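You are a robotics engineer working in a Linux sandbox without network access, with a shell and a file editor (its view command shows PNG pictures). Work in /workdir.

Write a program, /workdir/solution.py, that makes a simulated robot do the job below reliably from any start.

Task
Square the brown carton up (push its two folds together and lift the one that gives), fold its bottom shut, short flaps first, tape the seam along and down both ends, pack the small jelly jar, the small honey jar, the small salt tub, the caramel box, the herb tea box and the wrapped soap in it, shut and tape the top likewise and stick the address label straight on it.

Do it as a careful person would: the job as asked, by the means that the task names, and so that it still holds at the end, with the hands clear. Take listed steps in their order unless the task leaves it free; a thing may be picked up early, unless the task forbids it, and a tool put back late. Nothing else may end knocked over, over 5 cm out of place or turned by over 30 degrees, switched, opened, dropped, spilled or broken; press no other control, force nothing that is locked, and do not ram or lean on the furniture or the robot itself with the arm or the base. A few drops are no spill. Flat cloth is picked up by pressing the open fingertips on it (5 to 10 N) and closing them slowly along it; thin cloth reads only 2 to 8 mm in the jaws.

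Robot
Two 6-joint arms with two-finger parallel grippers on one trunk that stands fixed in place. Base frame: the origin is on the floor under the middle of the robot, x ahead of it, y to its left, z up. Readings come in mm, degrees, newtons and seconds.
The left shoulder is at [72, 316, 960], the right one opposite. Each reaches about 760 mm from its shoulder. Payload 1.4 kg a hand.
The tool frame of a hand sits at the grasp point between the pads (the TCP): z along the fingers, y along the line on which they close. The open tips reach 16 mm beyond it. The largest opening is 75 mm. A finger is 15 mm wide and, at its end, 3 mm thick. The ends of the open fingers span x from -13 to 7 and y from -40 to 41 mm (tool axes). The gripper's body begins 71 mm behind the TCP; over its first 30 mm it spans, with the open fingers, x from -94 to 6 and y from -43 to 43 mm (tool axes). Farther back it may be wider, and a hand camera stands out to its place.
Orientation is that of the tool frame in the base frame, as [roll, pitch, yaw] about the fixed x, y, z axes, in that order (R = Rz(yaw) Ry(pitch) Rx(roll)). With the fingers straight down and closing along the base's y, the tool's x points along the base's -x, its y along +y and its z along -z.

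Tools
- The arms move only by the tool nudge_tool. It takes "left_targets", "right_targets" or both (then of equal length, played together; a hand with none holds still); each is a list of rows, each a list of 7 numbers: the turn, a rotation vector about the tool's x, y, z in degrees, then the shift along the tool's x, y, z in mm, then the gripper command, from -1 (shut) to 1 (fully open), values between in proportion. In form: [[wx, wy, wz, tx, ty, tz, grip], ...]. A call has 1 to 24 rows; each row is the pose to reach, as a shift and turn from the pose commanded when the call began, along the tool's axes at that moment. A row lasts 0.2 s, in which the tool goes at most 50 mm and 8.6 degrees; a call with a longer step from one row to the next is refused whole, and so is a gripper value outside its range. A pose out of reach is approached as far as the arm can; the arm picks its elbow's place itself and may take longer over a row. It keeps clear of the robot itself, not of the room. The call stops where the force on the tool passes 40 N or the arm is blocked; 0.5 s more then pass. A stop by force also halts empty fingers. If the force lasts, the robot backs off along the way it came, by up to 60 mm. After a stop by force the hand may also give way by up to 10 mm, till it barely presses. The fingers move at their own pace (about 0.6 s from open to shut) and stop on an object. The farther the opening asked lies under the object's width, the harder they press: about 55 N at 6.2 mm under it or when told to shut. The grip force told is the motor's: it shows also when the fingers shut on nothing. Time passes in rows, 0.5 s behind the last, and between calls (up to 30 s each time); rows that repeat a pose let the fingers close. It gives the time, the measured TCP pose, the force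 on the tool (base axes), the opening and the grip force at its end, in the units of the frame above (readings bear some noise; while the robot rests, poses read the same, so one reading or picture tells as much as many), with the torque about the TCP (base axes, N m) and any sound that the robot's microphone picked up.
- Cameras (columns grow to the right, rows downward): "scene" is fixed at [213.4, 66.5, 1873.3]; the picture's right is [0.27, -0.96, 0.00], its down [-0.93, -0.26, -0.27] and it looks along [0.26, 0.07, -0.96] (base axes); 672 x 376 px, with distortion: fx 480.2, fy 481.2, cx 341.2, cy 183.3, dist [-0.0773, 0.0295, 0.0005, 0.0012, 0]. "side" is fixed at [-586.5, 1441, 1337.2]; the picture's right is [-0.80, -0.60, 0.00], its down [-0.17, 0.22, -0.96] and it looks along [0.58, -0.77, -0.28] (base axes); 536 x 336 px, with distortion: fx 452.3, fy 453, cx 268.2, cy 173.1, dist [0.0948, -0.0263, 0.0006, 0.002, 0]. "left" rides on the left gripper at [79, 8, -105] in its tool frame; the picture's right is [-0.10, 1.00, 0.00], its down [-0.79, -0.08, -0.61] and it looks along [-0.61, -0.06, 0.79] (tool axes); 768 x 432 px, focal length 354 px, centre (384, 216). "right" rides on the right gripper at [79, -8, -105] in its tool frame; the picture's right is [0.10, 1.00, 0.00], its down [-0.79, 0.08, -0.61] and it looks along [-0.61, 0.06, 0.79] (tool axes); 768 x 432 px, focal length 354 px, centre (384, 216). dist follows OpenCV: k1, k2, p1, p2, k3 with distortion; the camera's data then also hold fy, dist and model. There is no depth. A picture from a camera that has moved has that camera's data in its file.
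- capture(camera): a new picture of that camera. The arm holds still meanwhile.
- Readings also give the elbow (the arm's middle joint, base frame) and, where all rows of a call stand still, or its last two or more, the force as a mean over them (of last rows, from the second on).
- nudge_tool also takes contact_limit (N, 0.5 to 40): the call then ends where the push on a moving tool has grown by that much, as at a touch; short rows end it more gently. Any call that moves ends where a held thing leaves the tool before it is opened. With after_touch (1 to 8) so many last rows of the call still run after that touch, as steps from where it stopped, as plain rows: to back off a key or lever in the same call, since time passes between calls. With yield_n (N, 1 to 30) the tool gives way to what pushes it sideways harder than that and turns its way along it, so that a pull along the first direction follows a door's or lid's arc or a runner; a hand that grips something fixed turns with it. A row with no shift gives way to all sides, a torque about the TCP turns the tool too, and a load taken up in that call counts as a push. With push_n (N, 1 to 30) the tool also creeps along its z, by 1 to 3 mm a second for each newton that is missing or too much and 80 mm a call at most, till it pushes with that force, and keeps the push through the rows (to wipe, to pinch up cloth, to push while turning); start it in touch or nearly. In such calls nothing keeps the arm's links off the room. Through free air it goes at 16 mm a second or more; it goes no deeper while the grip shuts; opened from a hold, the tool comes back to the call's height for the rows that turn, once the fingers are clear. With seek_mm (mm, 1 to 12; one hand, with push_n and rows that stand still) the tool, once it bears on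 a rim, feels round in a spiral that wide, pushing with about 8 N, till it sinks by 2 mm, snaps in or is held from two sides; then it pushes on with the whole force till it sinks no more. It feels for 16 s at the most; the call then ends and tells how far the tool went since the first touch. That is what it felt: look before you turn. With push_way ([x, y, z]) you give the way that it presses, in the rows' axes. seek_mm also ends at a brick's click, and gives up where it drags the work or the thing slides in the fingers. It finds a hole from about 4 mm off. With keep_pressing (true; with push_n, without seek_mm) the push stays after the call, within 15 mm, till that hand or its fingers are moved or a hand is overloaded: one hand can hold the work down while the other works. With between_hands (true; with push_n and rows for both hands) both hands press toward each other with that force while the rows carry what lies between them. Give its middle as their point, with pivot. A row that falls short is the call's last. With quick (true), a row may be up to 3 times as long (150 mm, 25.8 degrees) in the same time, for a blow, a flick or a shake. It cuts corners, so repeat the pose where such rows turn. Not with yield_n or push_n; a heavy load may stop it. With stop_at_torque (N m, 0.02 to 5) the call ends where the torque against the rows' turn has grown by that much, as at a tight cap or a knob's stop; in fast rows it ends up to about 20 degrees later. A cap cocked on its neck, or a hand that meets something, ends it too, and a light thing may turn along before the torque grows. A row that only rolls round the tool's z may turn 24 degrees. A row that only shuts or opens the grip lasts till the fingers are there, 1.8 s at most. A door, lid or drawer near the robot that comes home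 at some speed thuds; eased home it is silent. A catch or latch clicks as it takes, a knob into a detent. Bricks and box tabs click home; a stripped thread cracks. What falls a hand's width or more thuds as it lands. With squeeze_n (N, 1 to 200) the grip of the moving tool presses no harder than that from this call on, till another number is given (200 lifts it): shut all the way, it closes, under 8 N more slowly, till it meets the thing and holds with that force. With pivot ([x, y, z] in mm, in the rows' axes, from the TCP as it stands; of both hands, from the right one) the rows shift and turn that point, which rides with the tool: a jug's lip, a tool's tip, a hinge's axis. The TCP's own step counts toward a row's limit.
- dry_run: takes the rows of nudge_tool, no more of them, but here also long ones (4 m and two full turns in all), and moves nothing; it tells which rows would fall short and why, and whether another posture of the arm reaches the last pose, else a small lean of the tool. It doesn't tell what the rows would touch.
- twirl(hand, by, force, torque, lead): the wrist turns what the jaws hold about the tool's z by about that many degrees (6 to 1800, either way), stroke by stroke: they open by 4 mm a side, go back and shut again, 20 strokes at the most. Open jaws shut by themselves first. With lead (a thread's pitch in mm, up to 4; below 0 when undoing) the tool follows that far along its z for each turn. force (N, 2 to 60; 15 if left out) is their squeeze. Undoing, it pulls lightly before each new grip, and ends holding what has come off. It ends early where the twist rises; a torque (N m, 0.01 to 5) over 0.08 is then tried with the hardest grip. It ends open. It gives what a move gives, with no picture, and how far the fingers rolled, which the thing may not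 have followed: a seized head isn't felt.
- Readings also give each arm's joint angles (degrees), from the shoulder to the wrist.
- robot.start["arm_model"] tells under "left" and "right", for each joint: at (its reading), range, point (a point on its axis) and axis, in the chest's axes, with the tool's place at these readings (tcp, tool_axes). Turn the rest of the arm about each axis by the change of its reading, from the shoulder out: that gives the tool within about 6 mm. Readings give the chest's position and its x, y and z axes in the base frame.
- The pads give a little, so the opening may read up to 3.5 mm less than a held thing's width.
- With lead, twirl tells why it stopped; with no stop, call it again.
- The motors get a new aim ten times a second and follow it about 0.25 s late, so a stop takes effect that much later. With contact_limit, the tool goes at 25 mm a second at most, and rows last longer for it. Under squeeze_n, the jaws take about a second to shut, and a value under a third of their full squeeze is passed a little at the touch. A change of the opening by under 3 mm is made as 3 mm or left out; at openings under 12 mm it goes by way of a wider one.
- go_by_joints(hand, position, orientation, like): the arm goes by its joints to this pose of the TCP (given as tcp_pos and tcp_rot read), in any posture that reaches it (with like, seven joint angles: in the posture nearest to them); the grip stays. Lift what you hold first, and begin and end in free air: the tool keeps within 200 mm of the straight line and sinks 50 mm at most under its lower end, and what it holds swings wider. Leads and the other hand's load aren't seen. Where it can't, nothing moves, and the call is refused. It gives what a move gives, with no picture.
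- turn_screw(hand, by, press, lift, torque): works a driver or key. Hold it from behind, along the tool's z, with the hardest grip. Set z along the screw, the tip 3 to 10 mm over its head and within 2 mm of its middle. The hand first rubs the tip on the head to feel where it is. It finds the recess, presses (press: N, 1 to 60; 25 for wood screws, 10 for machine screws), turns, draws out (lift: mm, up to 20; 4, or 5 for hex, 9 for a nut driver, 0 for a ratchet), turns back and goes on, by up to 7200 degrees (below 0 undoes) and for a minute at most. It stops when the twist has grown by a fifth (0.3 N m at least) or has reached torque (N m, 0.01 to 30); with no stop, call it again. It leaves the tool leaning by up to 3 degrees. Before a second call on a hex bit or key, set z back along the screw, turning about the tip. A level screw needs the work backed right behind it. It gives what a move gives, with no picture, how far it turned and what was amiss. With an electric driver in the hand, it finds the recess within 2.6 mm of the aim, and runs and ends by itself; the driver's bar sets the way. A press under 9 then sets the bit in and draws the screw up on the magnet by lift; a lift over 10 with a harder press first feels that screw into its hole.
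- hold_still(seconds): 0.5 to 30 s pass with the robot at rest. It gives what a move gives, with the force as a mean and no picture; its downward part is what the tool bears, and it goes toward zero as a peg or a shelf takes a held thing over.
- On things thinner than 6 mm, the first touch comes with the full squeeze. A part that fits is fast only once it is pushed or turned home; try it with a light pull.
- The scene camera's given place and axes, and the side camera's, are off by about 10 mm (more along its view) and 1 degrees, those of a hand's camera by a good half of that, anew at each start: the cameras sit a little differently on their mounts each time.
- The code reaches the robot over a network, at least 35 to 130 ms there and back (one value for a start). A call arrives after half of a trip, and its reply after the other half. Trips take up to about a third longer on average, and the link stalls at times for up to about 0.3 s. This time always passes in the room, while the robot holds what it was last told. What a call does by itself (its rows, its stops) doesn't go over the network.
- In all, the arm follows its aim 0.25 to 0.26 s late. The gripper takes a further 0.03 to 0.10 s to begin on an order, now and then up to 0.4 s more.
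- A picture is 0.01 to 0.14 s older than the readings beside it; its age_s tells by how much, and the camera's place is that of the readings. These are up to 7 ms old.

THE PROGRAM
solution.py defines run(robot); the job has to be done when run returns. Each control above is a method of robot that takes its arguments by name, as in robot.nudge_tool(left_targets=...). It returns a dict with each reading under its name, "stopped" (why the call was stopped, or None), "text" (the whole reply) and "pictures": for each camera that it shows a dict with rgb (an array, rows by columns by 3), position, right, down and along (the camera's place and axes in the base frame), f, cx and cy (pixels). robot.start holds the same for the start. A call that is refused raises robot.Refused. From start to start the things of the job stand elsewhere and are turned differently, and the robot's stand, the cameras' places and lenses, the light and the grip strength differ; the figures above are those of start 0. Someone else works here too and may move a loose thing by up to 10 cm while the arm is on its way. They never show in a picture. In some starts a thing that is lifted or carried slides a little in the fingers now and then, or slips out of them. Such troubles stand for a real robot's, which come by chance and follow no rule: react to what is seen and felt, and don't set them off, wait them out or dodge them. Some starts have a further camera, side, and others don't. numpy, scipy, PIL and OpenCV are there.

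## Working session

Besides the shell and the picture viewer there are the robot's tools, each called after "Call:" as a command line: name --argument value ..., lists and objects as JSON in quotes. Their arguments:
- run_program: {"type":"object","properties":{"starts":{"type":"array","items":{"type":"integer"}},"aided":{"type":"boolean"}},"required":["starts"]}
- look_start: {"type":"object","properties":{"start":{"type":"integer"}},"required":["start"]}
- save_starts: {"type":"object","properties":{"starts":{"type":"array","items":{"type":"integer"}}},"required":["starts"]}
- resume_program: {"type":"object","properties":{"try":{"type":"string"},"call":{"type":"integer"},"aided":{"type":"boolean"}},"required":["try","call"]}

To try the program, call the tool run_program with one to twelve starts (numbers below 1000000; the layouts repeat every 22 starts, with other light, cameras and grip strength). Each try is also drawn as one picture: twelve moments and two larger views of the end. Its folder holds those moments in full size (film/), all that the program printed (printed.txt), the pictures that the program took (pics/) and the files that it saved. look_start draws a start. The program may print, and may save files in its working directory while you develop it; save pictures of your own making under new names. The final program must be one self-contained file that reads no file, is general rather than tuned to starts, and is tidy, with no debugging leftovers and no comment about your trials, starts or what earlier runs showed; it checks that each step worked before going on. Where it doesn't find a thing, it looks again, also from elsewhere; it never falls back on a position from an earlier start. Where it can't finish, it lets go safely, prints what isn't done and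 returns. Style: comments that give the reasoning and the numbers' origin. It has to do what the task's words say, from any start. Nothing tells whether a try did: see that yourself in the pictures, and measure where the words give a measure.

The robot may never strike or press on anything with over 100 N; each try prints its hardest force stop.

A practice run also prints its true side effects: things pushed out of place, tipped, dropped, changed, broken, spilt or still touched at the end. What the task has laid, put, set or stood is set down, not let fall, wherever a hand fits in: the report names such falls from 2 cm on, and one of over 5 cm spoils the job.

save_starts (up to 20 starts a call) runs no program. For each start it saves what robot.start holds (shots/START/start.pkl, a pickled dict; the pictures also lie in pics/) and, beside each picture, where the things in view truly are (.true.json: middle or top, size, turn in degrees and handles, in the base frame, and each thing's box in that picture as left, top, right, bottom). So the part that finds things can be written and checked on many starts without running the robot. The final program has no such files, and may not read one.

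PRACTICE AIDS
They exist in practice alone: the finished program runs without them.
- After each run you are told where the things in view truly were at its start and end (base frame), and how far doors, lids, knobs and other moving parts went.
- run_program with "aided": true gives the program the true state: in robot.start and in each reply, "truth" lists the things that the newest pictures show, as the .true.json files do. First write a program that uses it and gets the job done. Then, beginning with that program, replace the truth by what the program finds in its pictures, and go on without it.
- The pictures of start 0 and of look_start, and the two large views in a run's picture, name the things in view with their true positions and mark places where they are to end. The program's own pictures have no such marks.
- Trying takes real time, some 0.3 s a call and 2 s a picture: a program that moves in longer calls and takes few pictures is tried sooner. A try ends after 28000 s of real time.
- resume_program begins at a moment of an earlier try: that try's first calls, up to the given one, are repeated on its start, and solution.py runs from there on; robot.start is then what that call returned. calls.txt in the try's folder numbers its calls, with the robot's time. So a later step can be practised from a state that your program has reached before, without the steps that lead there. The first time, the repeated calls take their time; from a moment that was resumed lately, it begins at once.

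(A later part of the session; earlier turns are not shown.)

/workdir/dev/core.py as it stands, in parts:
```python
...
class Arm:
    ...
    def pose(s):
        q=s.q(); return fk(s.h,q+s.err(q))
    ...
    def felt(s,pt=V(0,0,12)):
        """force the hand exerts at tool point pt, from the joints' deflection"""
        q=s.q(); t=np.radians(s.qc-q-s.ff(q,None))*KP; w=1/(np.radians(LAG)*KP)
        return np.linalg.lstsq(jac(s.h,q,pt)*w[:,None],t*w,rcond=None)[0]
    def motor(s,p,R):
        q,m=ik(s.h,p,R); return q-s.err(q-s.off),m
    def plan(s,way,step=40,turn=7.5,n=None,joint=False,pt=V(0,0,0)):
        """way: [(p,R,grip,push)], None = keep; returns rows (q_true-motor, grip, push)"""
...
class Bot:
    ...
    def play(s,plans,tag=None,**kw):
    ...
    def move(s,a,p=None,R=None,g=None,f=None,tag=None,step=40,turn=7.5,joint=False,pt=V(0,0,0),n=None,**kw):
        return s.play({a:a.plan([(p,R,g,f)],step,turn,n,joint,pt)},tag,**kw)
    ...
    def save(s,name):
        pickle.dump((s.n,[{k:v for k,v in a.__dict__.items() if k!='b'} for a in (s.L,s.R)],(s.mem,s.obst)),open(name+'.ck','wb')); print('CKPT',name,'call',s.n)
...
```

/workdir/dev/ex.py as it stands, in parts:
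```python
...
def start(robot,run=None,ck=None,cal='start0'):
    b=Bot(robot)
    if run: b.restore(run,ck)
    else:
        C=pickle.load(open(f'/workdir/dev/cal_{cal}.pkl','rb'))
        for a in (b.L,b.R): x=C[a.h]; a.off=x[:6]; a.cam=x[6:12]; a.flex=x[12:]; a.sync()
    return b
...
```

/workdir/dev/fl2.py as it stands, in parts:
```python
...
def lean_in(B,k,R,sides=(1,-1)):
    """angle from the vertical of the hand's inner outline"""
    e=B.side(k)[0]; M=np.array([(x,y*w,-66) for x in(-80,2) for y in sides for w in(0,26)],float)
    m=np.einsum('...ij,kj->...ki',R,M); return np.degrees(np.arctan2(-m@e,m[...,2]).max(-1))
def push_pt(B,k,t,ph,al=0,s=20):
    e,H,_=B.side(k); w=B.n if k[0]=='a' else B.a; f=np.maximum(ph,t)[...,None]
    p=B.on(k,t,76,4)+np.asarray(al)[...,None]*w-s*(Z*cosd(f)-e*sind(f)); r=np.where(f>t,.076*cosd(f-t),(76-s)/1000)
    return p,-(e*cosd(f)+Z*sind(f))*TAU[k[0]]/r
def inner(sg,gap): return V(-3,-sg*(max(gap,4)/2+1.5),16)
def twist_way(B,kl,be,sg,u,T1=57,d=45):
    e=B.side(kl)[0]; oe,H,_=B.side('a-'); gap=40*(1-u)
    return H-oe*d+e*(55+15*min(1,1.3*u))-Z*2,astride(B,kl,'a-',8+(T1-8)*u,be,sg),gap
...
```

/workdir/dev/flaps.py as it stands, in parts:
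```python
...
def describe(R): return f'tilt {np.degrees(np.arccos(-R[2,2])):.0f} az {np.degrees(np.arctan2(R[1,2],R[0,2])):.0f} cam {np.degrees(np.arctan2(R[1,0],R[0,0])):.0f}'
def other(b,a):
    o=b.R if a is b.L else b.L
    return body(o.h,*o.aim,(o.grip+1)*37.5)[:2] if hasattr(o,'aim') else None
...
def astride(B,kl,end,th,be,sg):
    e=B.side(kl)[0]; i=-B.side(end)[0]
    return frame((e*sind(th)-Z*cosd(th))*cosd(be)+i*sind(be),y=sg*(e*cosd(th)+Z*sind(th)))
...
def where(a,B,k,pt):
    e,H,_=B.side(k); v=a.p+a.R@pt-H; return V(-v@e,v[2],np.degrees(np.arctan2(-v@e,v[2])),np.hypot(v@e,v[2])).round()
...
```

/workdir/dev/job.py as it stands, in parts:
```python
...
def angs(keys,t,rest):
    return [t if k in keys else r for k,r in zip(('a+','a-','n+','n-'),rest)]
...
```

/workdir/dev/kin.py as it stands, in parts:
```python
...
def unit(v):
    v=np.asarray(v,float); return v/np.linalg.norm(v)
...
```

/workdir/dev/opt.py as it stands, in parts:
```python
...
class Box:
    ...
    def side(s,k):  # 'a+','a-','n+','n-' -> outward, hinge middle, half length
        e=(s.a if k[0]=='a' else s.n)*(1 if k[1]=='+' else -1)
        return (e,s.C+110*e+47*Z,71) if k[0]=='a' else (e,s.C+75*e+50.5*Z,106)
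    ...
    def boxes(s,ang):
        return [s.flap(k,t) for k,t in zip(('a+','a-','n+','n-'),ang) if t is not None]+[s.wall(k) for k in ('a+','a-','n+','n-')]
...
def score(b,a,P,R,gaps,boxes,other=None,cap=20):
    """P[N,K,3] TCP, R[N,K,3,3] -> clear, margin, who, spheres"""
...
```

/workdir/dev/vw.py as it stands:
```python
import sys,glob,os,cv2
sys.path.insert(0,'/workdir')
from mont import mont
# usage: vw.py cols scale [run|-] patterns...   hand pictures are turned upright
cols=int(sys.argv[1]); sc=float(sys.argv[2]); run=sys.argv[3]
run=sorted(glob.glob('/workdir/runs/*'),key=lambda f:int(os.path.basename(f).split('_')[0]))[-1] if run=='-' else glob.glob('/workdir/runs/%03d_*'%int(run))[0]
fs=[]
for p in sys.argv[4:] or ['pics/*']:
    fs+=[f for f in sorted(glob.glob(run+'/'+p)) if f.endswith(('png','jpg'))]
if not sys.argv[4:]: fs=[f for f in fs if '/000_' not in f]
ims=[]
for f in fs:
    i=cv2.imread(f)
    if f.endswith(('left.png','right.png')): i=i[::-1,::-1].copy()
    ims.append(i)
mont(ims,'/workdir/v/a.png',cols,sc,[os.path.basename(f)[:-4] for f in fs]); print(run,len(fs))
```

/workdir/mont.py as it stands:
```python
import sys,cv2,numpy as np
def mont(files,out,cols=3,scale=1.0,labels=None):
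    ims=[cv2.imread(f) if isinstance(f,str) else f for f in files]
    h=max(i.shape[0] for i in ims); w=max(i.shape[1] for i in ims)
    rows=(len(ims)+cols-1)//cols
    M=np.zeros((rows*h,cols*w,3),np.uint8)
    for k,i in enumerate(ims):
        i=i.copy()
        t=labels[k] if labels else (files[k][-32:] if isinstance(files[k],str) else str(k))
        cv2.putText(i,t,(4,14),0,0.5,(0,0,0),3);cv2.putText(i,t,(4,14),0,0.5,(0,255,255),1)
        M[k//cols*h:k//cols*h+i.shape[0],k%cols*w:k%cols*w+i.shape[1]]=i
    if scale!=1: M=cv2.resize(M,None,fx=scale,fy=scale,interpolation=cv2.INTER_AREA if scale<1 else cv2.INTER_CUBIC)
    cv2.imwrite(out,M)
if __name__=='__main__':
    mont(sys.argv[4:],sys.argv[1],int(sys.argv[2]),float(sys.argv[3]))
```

```bash
cd /workdir
cat > dev/fl4.py <<'E'
from fl3 import *
def push_cands(h,B,k,ts,als,lo=20,hi=65):
    C=np.repeat(ALL,len(als),0); al=np.tile(als,len(ALL)); ph=lean_in(B,k,C); m=(ph>lo)&(ph<hi)&(C[:,:,2]@B.side(k)[0]>-.1); C,al,ph=C[m],al[m],ph[m]
    P=np.stack([push_pt(B,k,t,ph,al)[0]+Z*35*(i==0)-C@TIP for i,t in enumerate(ts)],1)
    m=vik(h,P[:,0],C)[1]>3
    return C[m],al[m],ph[m],P[m]
def choose(b,a,B,k,ts,als,rest,oc,tag=''):
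    C,al,ph,P=push_cands(a.h,B,k,ts,als); n=len(ts)
    cl,mg,who,_=score(b,a,P,np.repeat(C[:,None],n,1),[0]*n,[B.boxes(angs((k,),None,rest))]*n,oc,cap=30)
    i=(cl+np.minimum(mg,12)-100*(mg<3)+.15*np.minimum(ph,45)-.05*abs(al)).argmax()
    print(f'  {tag} {a.h[0]} {k} {describe(C[i])} al {al[i]} ph {ph[i]:.0f} clear {cl[i]:.0f} {who[i]} marg {mg[i]:.0f}'); return C[i],al[i],ph[i]
def long_flaps(b,B,top=93):
    L,R=b.L,b.R; kl,be,sg,T,al=b.mem['tw']; hz=V(1,1,0)
    p,R1,_=twist_way(B,kl,be,sg,1); R2=astride(B,kl,'a-',28,be,sg)
    b.move(L,L.aim[0]+Z*95-B.a*10,None,None,0*X,tag='')
    b.move(R,p,R2,pt=inner(sg,0),tag=''); st(b)
    T,al,ph=choose(b,L,B,'n+',(0,0,50,top),(20,40,60,80),(90,90,0,28),other(b,L)); P=lambda t:push_pt(B,'n+',t,ph,al)
    b.move(L,P(0)[0]+Z*35+B.n*8,T,-1,0*X,pt=TIP,joint=True,tag='')
    for ts in((0,10,20,30),(40,50,60),(72,84,top)):
        b.play({L:L.plan([(P(t)[0],None,None,P(t)[1]*min(1,.3+t/15)) for t in ts],pt=TIP,n=1),R:R.plan([(None,None,None,-P(t)[1]*hz*.7-Z*3) for t in ts],n=1)},tag='')
        print('  ',where(L,B,'n+',TIP),L.felt(TIP)); st(b)
    b.play({L:L.plan([(None,None,None,-Z*16)],pt=TIP,n=3),R:R.plan([(None,None,G(25),0*X)],n=3)},tag=''); st(b); b.save('left')
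    b.move(R,R.aim[0]-R.aim[1][:,2]*90,tag=''); st(b)
    T,al,ph=choose(b,R,B,'n-',(28,28,60,top),(-80,-60,-40),(90,90,92,28),other(b,R)); P=lambda t:push_pt(B,'n-',t,ph,al)
    b.move(R,P(28)[0]+Z*35-B.n*8,T,-1,0*X,pt=TIP,joint=True,tag='')
    for ts in((28,40,50,60),(72,84,top)):
        b.play({R:R.plan([(P(t)[0],None,None,P(t)[1]*min(1,(t-20)/40)) for t in ts],pt=TIP,n=1)},tag='')
        print('  ',where(R,B,'n-',TIP),R.felt(TIP)); st(b)
    b.save('long')
    b.play({a:a.plan([(a.aim[0]+Z*100,None,None,0*X)],step=25) for a in(L,R)},tag=''); st(b); b.save('longup')
E
cat > solution.py <<'E'
import sys; sys.path.insert(0,'/workdir/dev')
from fl4 import *
def run(robot):
    b=start(robot,'044_start17','twisted'); L,R=b.L,b.R
    B=Box(V(427,5,846),35); long_flaps(b,B)
E
```

```text
(no output)
```

Call:
resume_program --try "runs/044_start17" --call 99 --aided true

```text
start 17: the program crashed; ended at 164 s after 19 calls; force stops 0; side effects: parcel is still touched; parcel right is still touched; parcel front bottom is still touched; picture: runs/045_start17/film.png
truly, at the start (base frame, mm): brown carton middle [485.0, 75.0, 722.0], turned -90.0 degrees; small jelly jar middle [433.0, 266.0, 751.0], turned -35.0 degrees; brown carton inside top [440.0, 75.0, 798.0], turned -90.0 degrees; small honey jar middle [507.0, 452.0, 751.0], turned -70.0 degrees; small salt tub middle [341.0, 399.0, 750.0], turned 109.0 degrees; caramel box middle [333.0, -496.0, 750.0], turned 93.0 degrees; herb tea box middle [327.0, -334.0, 752.0], turned -88.0 degrees; wrapped soap middle [347.0, -421.0, 737.0], turned 63.0 degrees; address label middle [555.0, 335.0, 795.0], turned -90.0 degrees; brown carton back bottom flap middle [396.0, -75.0,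 731.0], turned to 0.0 degrees (shut 90.0, open 0.0); brown carton left bottom flap middle [400.0, 110.0, 728.0], turned to 0.0 degrees (shut 90.0, open 0.0); brown carton front bottom flap middle [396.0, 75.0, 722.0], turned to 0.0 degrees (shut 90.0, open 0.0); brown carton back wall middle [485.0, -75.0, 731.0], turned to 178.0 degrees (shut 90.0, open 0.0); brown carton left wall middle [485.0, 110.0, 728.0], turned to 2.0 degrees (shut 90.0, open 0.0); label feeder middle [581.0, 335.0, 757.0], turned -90.0 degrees; brown carton back top flap middle [574.0, -75.0, 731.0], turned to 0.0 degrees (shut 90.0, open 0.0)
truly, at the end (base frame, mm): brown carton middle [407.0, 47.0, 846.0], turned -154.0 degrees; small jelly jar middle [335.0, 551.0, 751.0], turned -34.0 degrees; brown carton inside top [441.0, -22.0, 890.0], turned -154.0 degrees; small honey jar middle [507.0, 452.0, 751.0], turned -70.0 degrees; small salt tub middle [341.0, 399.0, 750.0], turned 109.0 degrees; caramel box middle [333.0, -496.0, 750.0], turned 93.0 degrees; herb tea box middle [327.0, -334.0, 752.0], turned -88.0 degrees; wrapped soap middle [347.0, -421.0, 737.0], turned 63.0 degrees; address label middle [555.0, 335.0, 795.0], turned -90.0 degrees; brown carton front bottom flap middle [414.0, 32.0, 931.0], turned to 26.4 degrees (shut 90.0, open 0.0); brown carton right bottom flap middle [375.0, -55.0, 897.0], turned to 83.8 degrees (shut 90.0, open 0.0); brown carton right wall middle [341.0, -72.0, 846.0], turned to 90.0 degrees (shut 90.0, open 0.0); brown carton left bottom flap middle [507.0, 11.0, 897.0], turned to 83.9 degrees (shut 90.0, open 0.0); brown carton left wall middle [541.0, 28.0, 846.0], turned to 90.0 degrees (shut 90.0, open 0.0); brown carton back bottom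 flap middle [468.0, -75.0, 931.0], turned to 27.0 degrees (shut 90.0, open 0.0); brown carton front top flap middle [404.0, 52.0, 757.0], turned to -9.7 degrees (shut 90.0, open 0.0)
truly, parts that move: brown carton back bottom flap turns from 90 (shut) to 0 (open) degrees: 0 at the start, -0.6 to 58.4 on the way, 27 at the end; brown carton left bottom flap turns from 90 (shut) to 0 (open) degrees: 0 at the start, 0 to 103.7 on the way, 83.9 at the end; brown carton front bottom flap turns from 90 (shut) to 0 (open) degrees: 0 at the start, -0.9 to 28.5 on the way, 26.4 at the end; brown carton back wall turns from 90 (shut) to 0 (open) degrees: 178 at the start, 87.6 to 178 on the way, 88.7 at the end; brown carton left wall turns from 90 (shut) to 0 (open) degrees: 2 at the start, 2 to 92.4 on the way, 90 at the end; brown carton back top flap turns from 90 (shut) to 0 (open) degrees: 0 at the start, 0 to 0 on the way, 0 at the end; brown carton right bottom flap turns from 90 (shut) to 0 (open) degrees: -1.1 at the start, -1.1 to 97.9 on the way, 83.8 at the end; brown carton right wall turns from 90 (shut) to 0 (open) degrees: 92.4 at the start, 89.9 to 92.4 on the way, 90 at the end
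      c [378, 69, 847] yaw -145.0 tilt 90; cin [422, 6, 892] yaw -145.0 tilt None; bb=31 fb=-1 lb=88 rb=85 bw=88 lw=92 rw=92
   l n+ tilt 20 az 23 cam -165 al 40 ph 28 clear 21 3/2/plate marg 13
   [24. 53. 24. 58.] [ 2.5 -5.4 -3.6]
      c [398, 61, 847] yaw -151.0 tilt 90; cin [436, -6, 892] yaw -151.0 tilt None; bb=30 fb=15 lb=87 rb=86 bw=88 lw=92 rw=92
   [27. 32. 40. 42.] [ 2.2 -5.5 -6.6]
      c [401, 58, 846] yaw -152.0 tilt 90; cin [438, -10, 891] yaw -152.0 tilt None; bb=30 fb=22 lb=87 rb=86 bw=89 lw=91 rw=91
   [18.  6. 72. 19.] [  1.7  -3.7 -11.4]
      c [402, 57, 846] yaw -152.0 tilt 90; cin [439, -11, 891] yaw -152.0 tilt None; bb=30 fb=28 lb=87 rb=86 bw=89 lw=91 rw=91
      c [402, 58, 846] yaw -152.0 tilt 90; cin [438, -10, 891] yaw -152.0 tilt None; bb=27 fb=28 lb=86 rb=88 bw=89 lw=91 rw=91
CKPT left call 111
      c [404, 52, 846] yaw -154.0 tilt 90; cin [438, -17, 891] yaw -154.0 tilt None; bb=28 fb=28 lb=84 rb=84 ft=-5 lw=90 rw=90
   r n- tilt 50 az 22 cam -169 al -80 ph 40 clear 30  marg 39
   [64. -7. 96. 64.] [ 0.7  0.4 -1.5]
      c [405, 50, 846] yaw -154.0 tilt 90; cin [439, -19, 891] yaw -154.0 tilt None; bb=27 fb=27 lb=84 rb=84 rt=0 lw=90 rw=90
   [ 57. -13. 103.  59.] [ 12.2   5.5 -20.2]
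      c [407, 47, 846] yaw -154.0 tilt 90; cin [441, -22, 890] yaw -154.0 tilt None; bb=27 fb=26 lb=84 rb=84 rt=0 lw=90 rw=90
CKPT long call 118
  LIMIT left -12 [ 37.   54.7  15.1  97.3 106.6  50.8]
Traceback (most recent call last):
  File "solution.py", line 5, in run
    B=Box(V(427,5,846),35); long_flaps(b,B)
                            ~~~~~~~~~~^^^^^
  File "/workdir/dev/fl4.py", line 30, in long_flaps
    b.play({a:a.plan([(a.aim[0]+Z*100,None,None,0*X)],step=25) for a in(L,R)},tag=''); st(b); b.save('longup')
              ~~~~~~^^^^^^^^^^^^^^^^^^^^^^^^^^^^^^^^^^^^^^^^^^
  File "/workdir/dev/core.py", line 69, in plan
    if m<0 and i==k: print('  LIMIT',s.h,round(m),q); assert m>-8
                                                             ^^^^
AssertionError
```

```bash
cd /workdir
cat > dev/fl4.py <<'E'
from fl3 import *
def push_cands(h,B,k,ts,als,lo=20,hi=65):
    C=np.repeat(ALL,len(als),0); al=np.tile(als,len(ALL)); ph=lean_in(B,k,C); m=(ph>lo)&(ph<hi)&(C[:,:,2]@B.side(k)[0]>-.1); C,al,ph=C[m],al[m],ph[m]
    P=np.stack([push_pt(B,k,t,ph,al)[0]+Z*35*(i==0)-C@TIP for i,t in enumerate(ts)],1)
    m=vik(h,P[:,0],C)[1]>3
    return C[m],al[m],ph[m],P[m]
def choose(b,a,B,k,ts,als,rest,oc,tag='',lo=20):
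    C,al,ph,P=push_cands(a.h,B,k,ts,als,lo); n=len(ts)
    cl,mg,who,_=score(b,a,P,np.repeat(C[:,None],n,1),[0]*n,[B.boxes(angs((k,),None,rest))]*n,oc,cap=30)
    i=(cl+np.minimum(mg,12)-100*(mg<3)+.15*np.minimum(ph,45)-.05*abs(al)).argmax()
    print(f'  {tag} {a.h[0]} {k} {describe(C[i])} al {al[i]} ph {ph[i]:.0f} clear {cl[i]:.0f} {who[i]} marg {mg[i]:.0f}'); return C[i],al[i],ph[i]
def carried(B,a,p0,R0):
    D=a.R@R0.T; y=np.degrees(np.arctan2(D[1,0]-D[0,1],D[0,0]+D[1,1])); C=a.p+rot(Z,y)@(B.C-p0); C[2]=B.C[2]; return Box(C,B.az+y)
def pl_at(a,steps,pt):
    """rows that stand still and push with force f at world point p"""
    q=a.motor(*a.aim)[0]; return [(q,a.grip,(f,a.aim[1].T@(p-a.aim[0])),a.aim) for p,f in steps]
def lift(b,*A,h=90):
    pl={}
    for a in A:
        p,R=a.aim; u=unit((p-BASE[a.h])*V(1,1,0))
        for t in range(0,50,5):
            R1=rot(np.cross(u,Z),t)@R
            if a.motor(p+Z*h,R1)[1]>4: break
        pl[a]=a.plan([(p+Z*h,R1,None,0*X)],step=30)
    b.play(pl,tag='')
def long_flaps(b,B,top=93):
    L,R=b.L,b.R; kl,be,sg,T,al=b.mem['tw']; hz=V(1,1,0)
    p,R1,_=twist_way(B,kl,be,sg,1); R2=astride(B,kl,'a-',33,be,sg)
    lift(b,L); b.move(R,p,R2,pt=inner(sg,0),tag=''); st(b); B0=B=box(b); ref=R.pose()
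    T,al,ph=choose(b,L,B,'n+',(0,0,50,top),(20,40,60,80),(90,90,0,33),other(b,L),lo=35)
    def go(steps):
        e,H,_=B.side('n+'); W=[(H+al*B.a-e*d+Z*h,-e*fh-Z*fv) for d,h,fh,fv in steps]
        b.play({L:L.plan([(p,None,None,f) for p,f in W],pt=TIP,n=1),R:pl_at(R,[(p*hz+Z*H[2],-f*hz*.85) for p,f in W],None)},tag='')
        B1=carried(B0,R,*ref); print('  ',where(L,B1,'n+',TIP),L.felt(TIP),B1.C,round(B1.az)); st(b); return B1
    b.move(L,push_pt(B,'n+',0,ph,al)[0]+Z*35+B.n*8,T,-1,0*X,pt=TIP,joint=True,tag='')
    B=go([(-18,60,0,0),(-10,59,3,1.5),(2,58,5.5,3),(14,56,6,3.5),(26,52,6,4)])
    B=go([(36,46,6,4.5),(44,38,5.5,5.5),(50,28,4.5,6.5)])
    B=go([(55,16,3,7.5),(57,5,1.5,9),(57,0,0,14)])
    b.play({R:R.plan([(None,None,G(25),0*X)],n=3)},tag=''); st(b); b.save('left')
    b.move(R,R.aim[0]-R.aim[1][:,2]*90,tag=''); st(b)
    T,al,ph=choose(b,R,B,'n-',(28,28,60,top),(-70,-50,-30),(90,90,92,28),other(b,R)); P=lambda t:push_pt(B,'n-',t,ph,al)
    b.move(R,P(28)[0]+Z*35-B.n*8,T,-1,0*X,pt=TIP,joint=True,tag='')
    for ts in((28,40,50,60),(72,84,top)):
        b.play({R:R.plan([(P(t)[0],None,None,P(t)[1]*min(1,(t-20)/30)) for t in ts],pt=TIP,n=1)},tag='')
        print('  ',where(R,B,'n-',TIP),R.felt(TIP)); st(b)
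    b.save('long')
    lift(b,L,R); st(b); b.save('longup')
E
```

```text
(no output)
```

Call:
resume_program --try "runs/044_start17" --call 99 --aided true

```text
start 17: the program ran to its end; ended at 166 s after 22 calls; force stops 0; side effects: none; picture: runs/046_start17/film.png
truly, at the start (base frame, mm): brown carton middle [485.0, 75.0, 722.0], turned -90.0 degrees; small jelly jar middle [433.0, 266.0, 751.0], turned -35.0 degrees; brown carton inside top [440.0, 75.0, 798.0], turned -90.0 degrees; small honey jar middle [507.0, 452.0, 751.0], turned -70.0 degrees; small salt tub middle [341.0, 399.0, 750.0], turned 109.0 degrees; caramel box middle [333.0, -496.0, 750.0], turned 93.0 degrees; herb tea box middle [327.0, -334.0, 752.0], turned -88.0 degrees; wrapped soap middle [347.0, -421.0, 737.0], turned 63.0 degrees; address label middle [555.0, 335.0, 795.0], turned -90.0 degrees; brown carton back bottom flap middle [396.0, -75.0, 731.0], turned to 0.0 degrees (shut 90.0, open 0.0); brown carton left bottom flap middle [400.0, 110.0, 728.0], turned to 0.0 degrees (shut 90.0, open 0.0); brown carton front bottom flap middle [396.0, 75.0, 722.0], turned to 0.0 degrees (shut 90.0, open 0.0); brown carton back wall middle [485.0, -75.0, 731.0], turned to 178.0 degrees (shut 90.0, open 0.0); brown carton left wall middle [485.0, 110.0, 728.0], turned to 2.0 degrees (shut 90.0, open 0.0); label feeder middle [581.0, 335.0, 757.0], turned -90.0 degrees; brown carton back top flap middle [574.0, -75.0, 731.0], turned to 0.0 degrees (shut 90.0, open 0.0)
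truly, at the end (base frame, mm): brown carton middle [383.0, 54.0, 846.0], turned -131.0 degrees; small jelly jar middle [335.0, 551.0, 751.0], turned -34.0 degrees; brown carton inside top [441.0, 4.0, 891.0], turned -131.0 degrees; small honey jar middle [507.0, 452.0, 751.0], turned -70.0 degrees; small salt tub middle [341.0, 399.0, 750.0], turned 109.0 degrees; caramel box middle [333.0, -496.0, 750.0], turned 93.0 degrees; herb tea box middle [327.0, -334.0, 752.0], turned -88.0 degrees; wrapped soap middle [347.0, -421.0, 737.0], turned 63.0 degrees; address label middle [555.0, 335.0, 795.0], turned -90.0 degrees; brown carton front bottom flap middle [405.0, 35.0, 921.0], turned to 50.7 degrees (shut 90.0, open 0.0); brown carton right bottom flap middle [393.0, -50.0, 895.0], turned to 87.8 degrees (shut 90.0, open 0.0); brown carton back bottom flap middle [487.0, -32.0, 931.0], turned to 28.8 degrees (shut 90.0, open 0.0); brown carton left bottom flap middle [491.0, 60.0, 896.0], turned to 86.1 degrees (shut 90.0, open 0.0); brown carton right wall middle [369.0, -79.0, 846.0], turned to 91.0 degrees (shut 90.0, open 0.0); brown carton left wall middle [515.0, 90.0, 846.0], turned to 91.0 degrees (shut 90.0, open 0.0); brown carton back wall middle [501.0, -44.0, 846.0], turned to 89.0 degrees (shut 90.0, open 0.0)
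truly, parts that move: brown carton back bottom flap turns from 90 (shut) to 0 (open) degrees: 0 at the start, 0 to 58.4 on the way, 28.8 at the end; brown carton left bottom flap turns from 90 (shut) to 0 (open) degrees: 0 at the start, 0 to 103.6 on the way, 86.1 at the end; brown carton front bottom flap turns from 90 (shut) to 0 (open) degrees: 0 at the start, -0.9 to 90.3 on the way, 50.7 at the end; brown carton back wall turns from 90 (shut) to 0 (open) degrees: 178 at the start, 87.6 to 178 on the way, 89 at the end; brown carton left wall turns from 90 (shut) to 0 (open) degrees: 2 at the start, 2 to 92.4 on the way, 91 at the end; brown carton back top flap turns from 90 (shut) to 0 (open) degrees: 0 at the start, 0 to 0 on the way, 0 at the end; brown carton right bottom flap turns from 90 (shut) to 0 (open) degrees: 91.6 at the start, 86.3 to 93 on the way, 87.8 at the end; brown carton right wall turns from 90 (shut) to 0 (open) degrees: 92.4 at the start, 91 to 92.4 on the way, 91 at the end
      c [379, 68, 847] yaw -145.0 tilt 90; cin [422, 5, 892] yaw -145.0 tilt None; bb=35 fb=-1 lb=88 rb=86 bw=88 lw=92 rw=92
     box [424.   8. 847.] 35.0 92.3
   l n+ tilt 20 az 23 cam 179 al 40 ph 36 clear 12 3/2/root marg 12
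   [32. 51. 32. 60.] [ 2.2 -4.5 -2.9] [420.7  11.8 847. ] 36
      c [382, 70, 846] yaw -146.0 tilt 90; cin [425, 6, 891] yaw -146.0 tilt None; bb=35 fb=34 lb=87 rb=87 bw=89 lw=91 rw=91
   [51. 29. 60. 59.] [ 2.2 -3.8 -6.5] [421.2  11.5 847. ] 36
      c [383, 70, 846] yaw -146.0 tilt 90; cin [425, 6, 891] yaw -146.0 tilt None; bb=35 fb=65 lb=88 rb=89 bw=89 lw=91 rw=91
   [50.  6. 83. 50.] [  0.9  -0.5 -17.4] [424.9   8.6 847. ] 35
      c [383, 70, 846] yaw -146.0 tilt 90; cin [425, 7, 891] yaw -146.0 tilt None; bb=35 fb=90 lb=90 rb=90 bw=89 lw=91 rw=91
      c [382, 71, 846] yaw -146.0 tilt 90; cin [425, 8, 891] yaw -146.0 tilt None; bb=29 fb=90 lb=90 rb=93 bw=89 lw=91 rw=91
CKPT left call 112
      c [380, 74, 846] yaw -148.0 tilt 90; cin [421, 9, 891] yaw -148.0 tilt None; bb=29 fb=90 lb=90 rb=90 bw=89 lw=91 rw=91
   r n- tilt 50 az 22 cam -169 al -50 ph 40 clear 30  marg 46
   [61.  4. 87. 61.] [ 2.2  2.  -5.3]
      c [391, 61, 846] yaw -136.0 tilt 90; cin [444, 6, 891] yaw -136.0 tilt None; bb=29 fb=90 lb=90 rb=90 bw=88 lw=92 rw=92
   [56.  4. 86. 57.] [ 1.5  0.5 -9.7]
      c [391, 61, 846] yaw -136.0 tilt 90; cin [444, 6, 891] yaw -136.0 tilt None; bb=29 fb=90 lb=90 rb=90 bw=88 lw=92 rw=92
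CKPT long call 119
      c [383, 54, 846] yaw -131.0 tilt 90; cin [441, 4, 891] yaw -131.0 tilt None; bb=29 fb=51 lb=86 rb=88 bw=89 lw=91 rw=91
CKPT longup call 121
```

```bash
cd /workdir
for r in runs/00[3-9]* runs/01[0-4]*; do echo $r $(ls $r/pics | grep -c png) $(grep -c gun $r/solution.py); done; ls v
```

```text
runs/003_start0 4 0
runs/004_start0 10 0
runs/005_start0 10 0
runs/006_start0 12 4
runs/007_start0 9 5
runs/008_start0 7 6
runs/009_start0 48 0
runs/009_start17 48 0
runs/010_start0 13 7
runs/011_start0 18 0
runs/012_start17 10 0
runs/013_start17 21 0
runs/014_start17 14 0
a.png
b.png
```

```bash
cd /workdir; cat runs/010_start0/solution.py; cat runs/010_start0/printed.txt | tail -30; ls runs/006_start0/pics runs/007_start0/pics runs/008_start0/pics runs/010_start0/pics| grep png | tr '\n' ' '; python3 dev/vw.py 3 0.8 10
```

```text
import sys; sys.path.insert(0,'/workdir/dev')
from ex import *
def run(robot):
    b=start(robot); a=b.R
    pick_gun(b); print(a.qc-a.q(),a.ff(a.q(),None))
    look(b,b.L,[440,340,880],[470,0,750])
    b.save('gun')
    for az,al,y in [(195,80,20),(55,120,-20)]:
        D=V(cosd(az),sind(az),0); R=gunR(D,al)@toolR(GAM); c=V(485,y,733+12)-D*30
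        b.move(a,c+Z*60,R,pt=RPT,joint=True); print(a.qc-a.q(),a.ff(a.q(),None)); b.snap('left'); tr(b,'gun')
        b.move(a,c,pt=RPT,step=10)
        b.move(a,c,f=-Z*12,pt=RPT,n=5); b.snap('left'); tr(b,'gun')
        b.move(a,c+D*60,pt=RPT,step=10); b.snap('left'); tr(b,'gun','inside')
        b.move(a,c+D*60+Z*60,f=Z*0,pt=RPT,step=10); b.snap('left'); tr(b,'gun','inside')
        b.move(a,c+Z*150,pt=RPT)
#2 r p[ 575 -290 778] err[-2 -3 1] 0deg felt[ 1  0.7 -2.5] gap 75.0
#3 r p[ 576 -290 739] err[-1 -2 2] 0deg felt[ 1.1 0.7 -2.5] gap 75.0
#5 settle r p[ 575 -288 735] err[-2 -1 -2] 0deg felt[ 1.2 0.8 -2.2] gap 75.0
#6 r p[ 576 -289 735] err[-1 -2 -2] 0deg felt[ 0.6 0.4 -1.5] gap 21.8
#7 r p[ 579 -288 914] err[ 2 -1 -3] 0deg felt[-0.8 -0.4 2.6] gap 21.8
[-0.  -3.1 -0.8 -2.  -2.   0.1] [ 0.  -1.6 -1.  -2.2 -2.   0.1]
CKPT gun call 9
#10 r p[ 509  39 1003] err[-2 0 5] 0deg felt[-0  0.7 0.1] gap 21.8
[ 0.2 -0.4 -1.7 -1.7 -4.  -0.3] [ 0.  -1.6 -1.  -1.6 -3.6 -0.3]
      red tape gun [535, 32, 953, 14.0, 90];
#12 r p[510 41 942] err[0 2 4] 0deg felt[-0.2 0.3 -0 ] gap 21.8
#13 r p[511 40 938] err[0 1 0] 1deg felt[ -0.1  0.9 -12.7] gap 21.8
      red tape gun [538, 34, 892, 16.0, 90];
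#15 r p[458 25 938] err[5 1 0] 3deg felt[ -0.7 -0.1 -12.1] gap 21.8
      c inside [440, 172, 802, -90.0, None]; red tape gun [488, 19, 893, 17.0, 91];
#17 r p[454 24 993] err[ 2 0 -4] 1deg felt[0.1 0 0.6] gap 21.8
      c inside [440, 175, 799, -90.0, None]; red tape gun [480, 16, 942, 13.0, 90];
  LIMIT right -28 [19.9 62.9 13.5 85.7 30.9 97.8]
#19 r p[ 492  34 1035] err[-19 -6 -53] 9deg felt[-1 -1.8 1.7] gap 21.8
#22 r p[ 407 -153 951] err[ 1 -0 -3] 0deg felt[-3.8 -1  4.1] gap 21.8
[ 0.5 -1.8 -0.5 -2.8  3.8 -0.3] [ 0.  -1.  -0.9 -2.6  2.9 -0. ]
      red tape gun [402, -139, 896, 54.0, 91];
#24 r p[ 407 -151 895] err[0 2 2] 0deg felt[-0.2 -0.3 0.5] gap 21.8
#25 r p[ 404 -152 889] err[-2 1 -4] 2deg felt[ 0.6 -0.1 -11.9] gap 21.8
      red tape gun [401, -139, 838, 53.0, 91];
#27 r p[ 440 -109 891] err[-1 -5 -3] 2deg felt[ -1.4  0.2 -10.3] gap 21.8
      c inside [440, 172, 802, -90.0, None]; red tape gun [437, -97, 840, 50.0, 92];
#29 r p[ 442 -103 952] err[ 1 0 -1] 1deg felt[-2.6 -0.5 2.4] gap 21.8
      c inside [440, 175, 798, -90.0, None]; red tape gun [438, -89, 897, 53.0, 91];
#31 r p[ 405 -150 1041] err[-2 2 -2] 0deg felt[ 2.8 0.6 -2.9] gap 21.8
000_left.png 000_right.png 000_scene.png 000_side.png 003_right.png 007_right.png 009_right.png 012_right.png 014_right.png 017_left.png 018_scene.png 019_side.png 020_side.png 028_left.png 030_left.png 033_left.png 035_left.png 037_left.png 040_left.png 042_left.png 043_scene.png 021_side.png 028_left.png 031_left.png 035_left.png 037_left.png 040_left.png 041_scene.png 000_left.png 000_right.png 000_scene.png 000_side.png 011_left.png 014_left.png 017_left.png 020_left.png 022_left.png 029_left.png 033_left.png 035_left.png 037_left.png /workdir/runs/010_start0 9
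```

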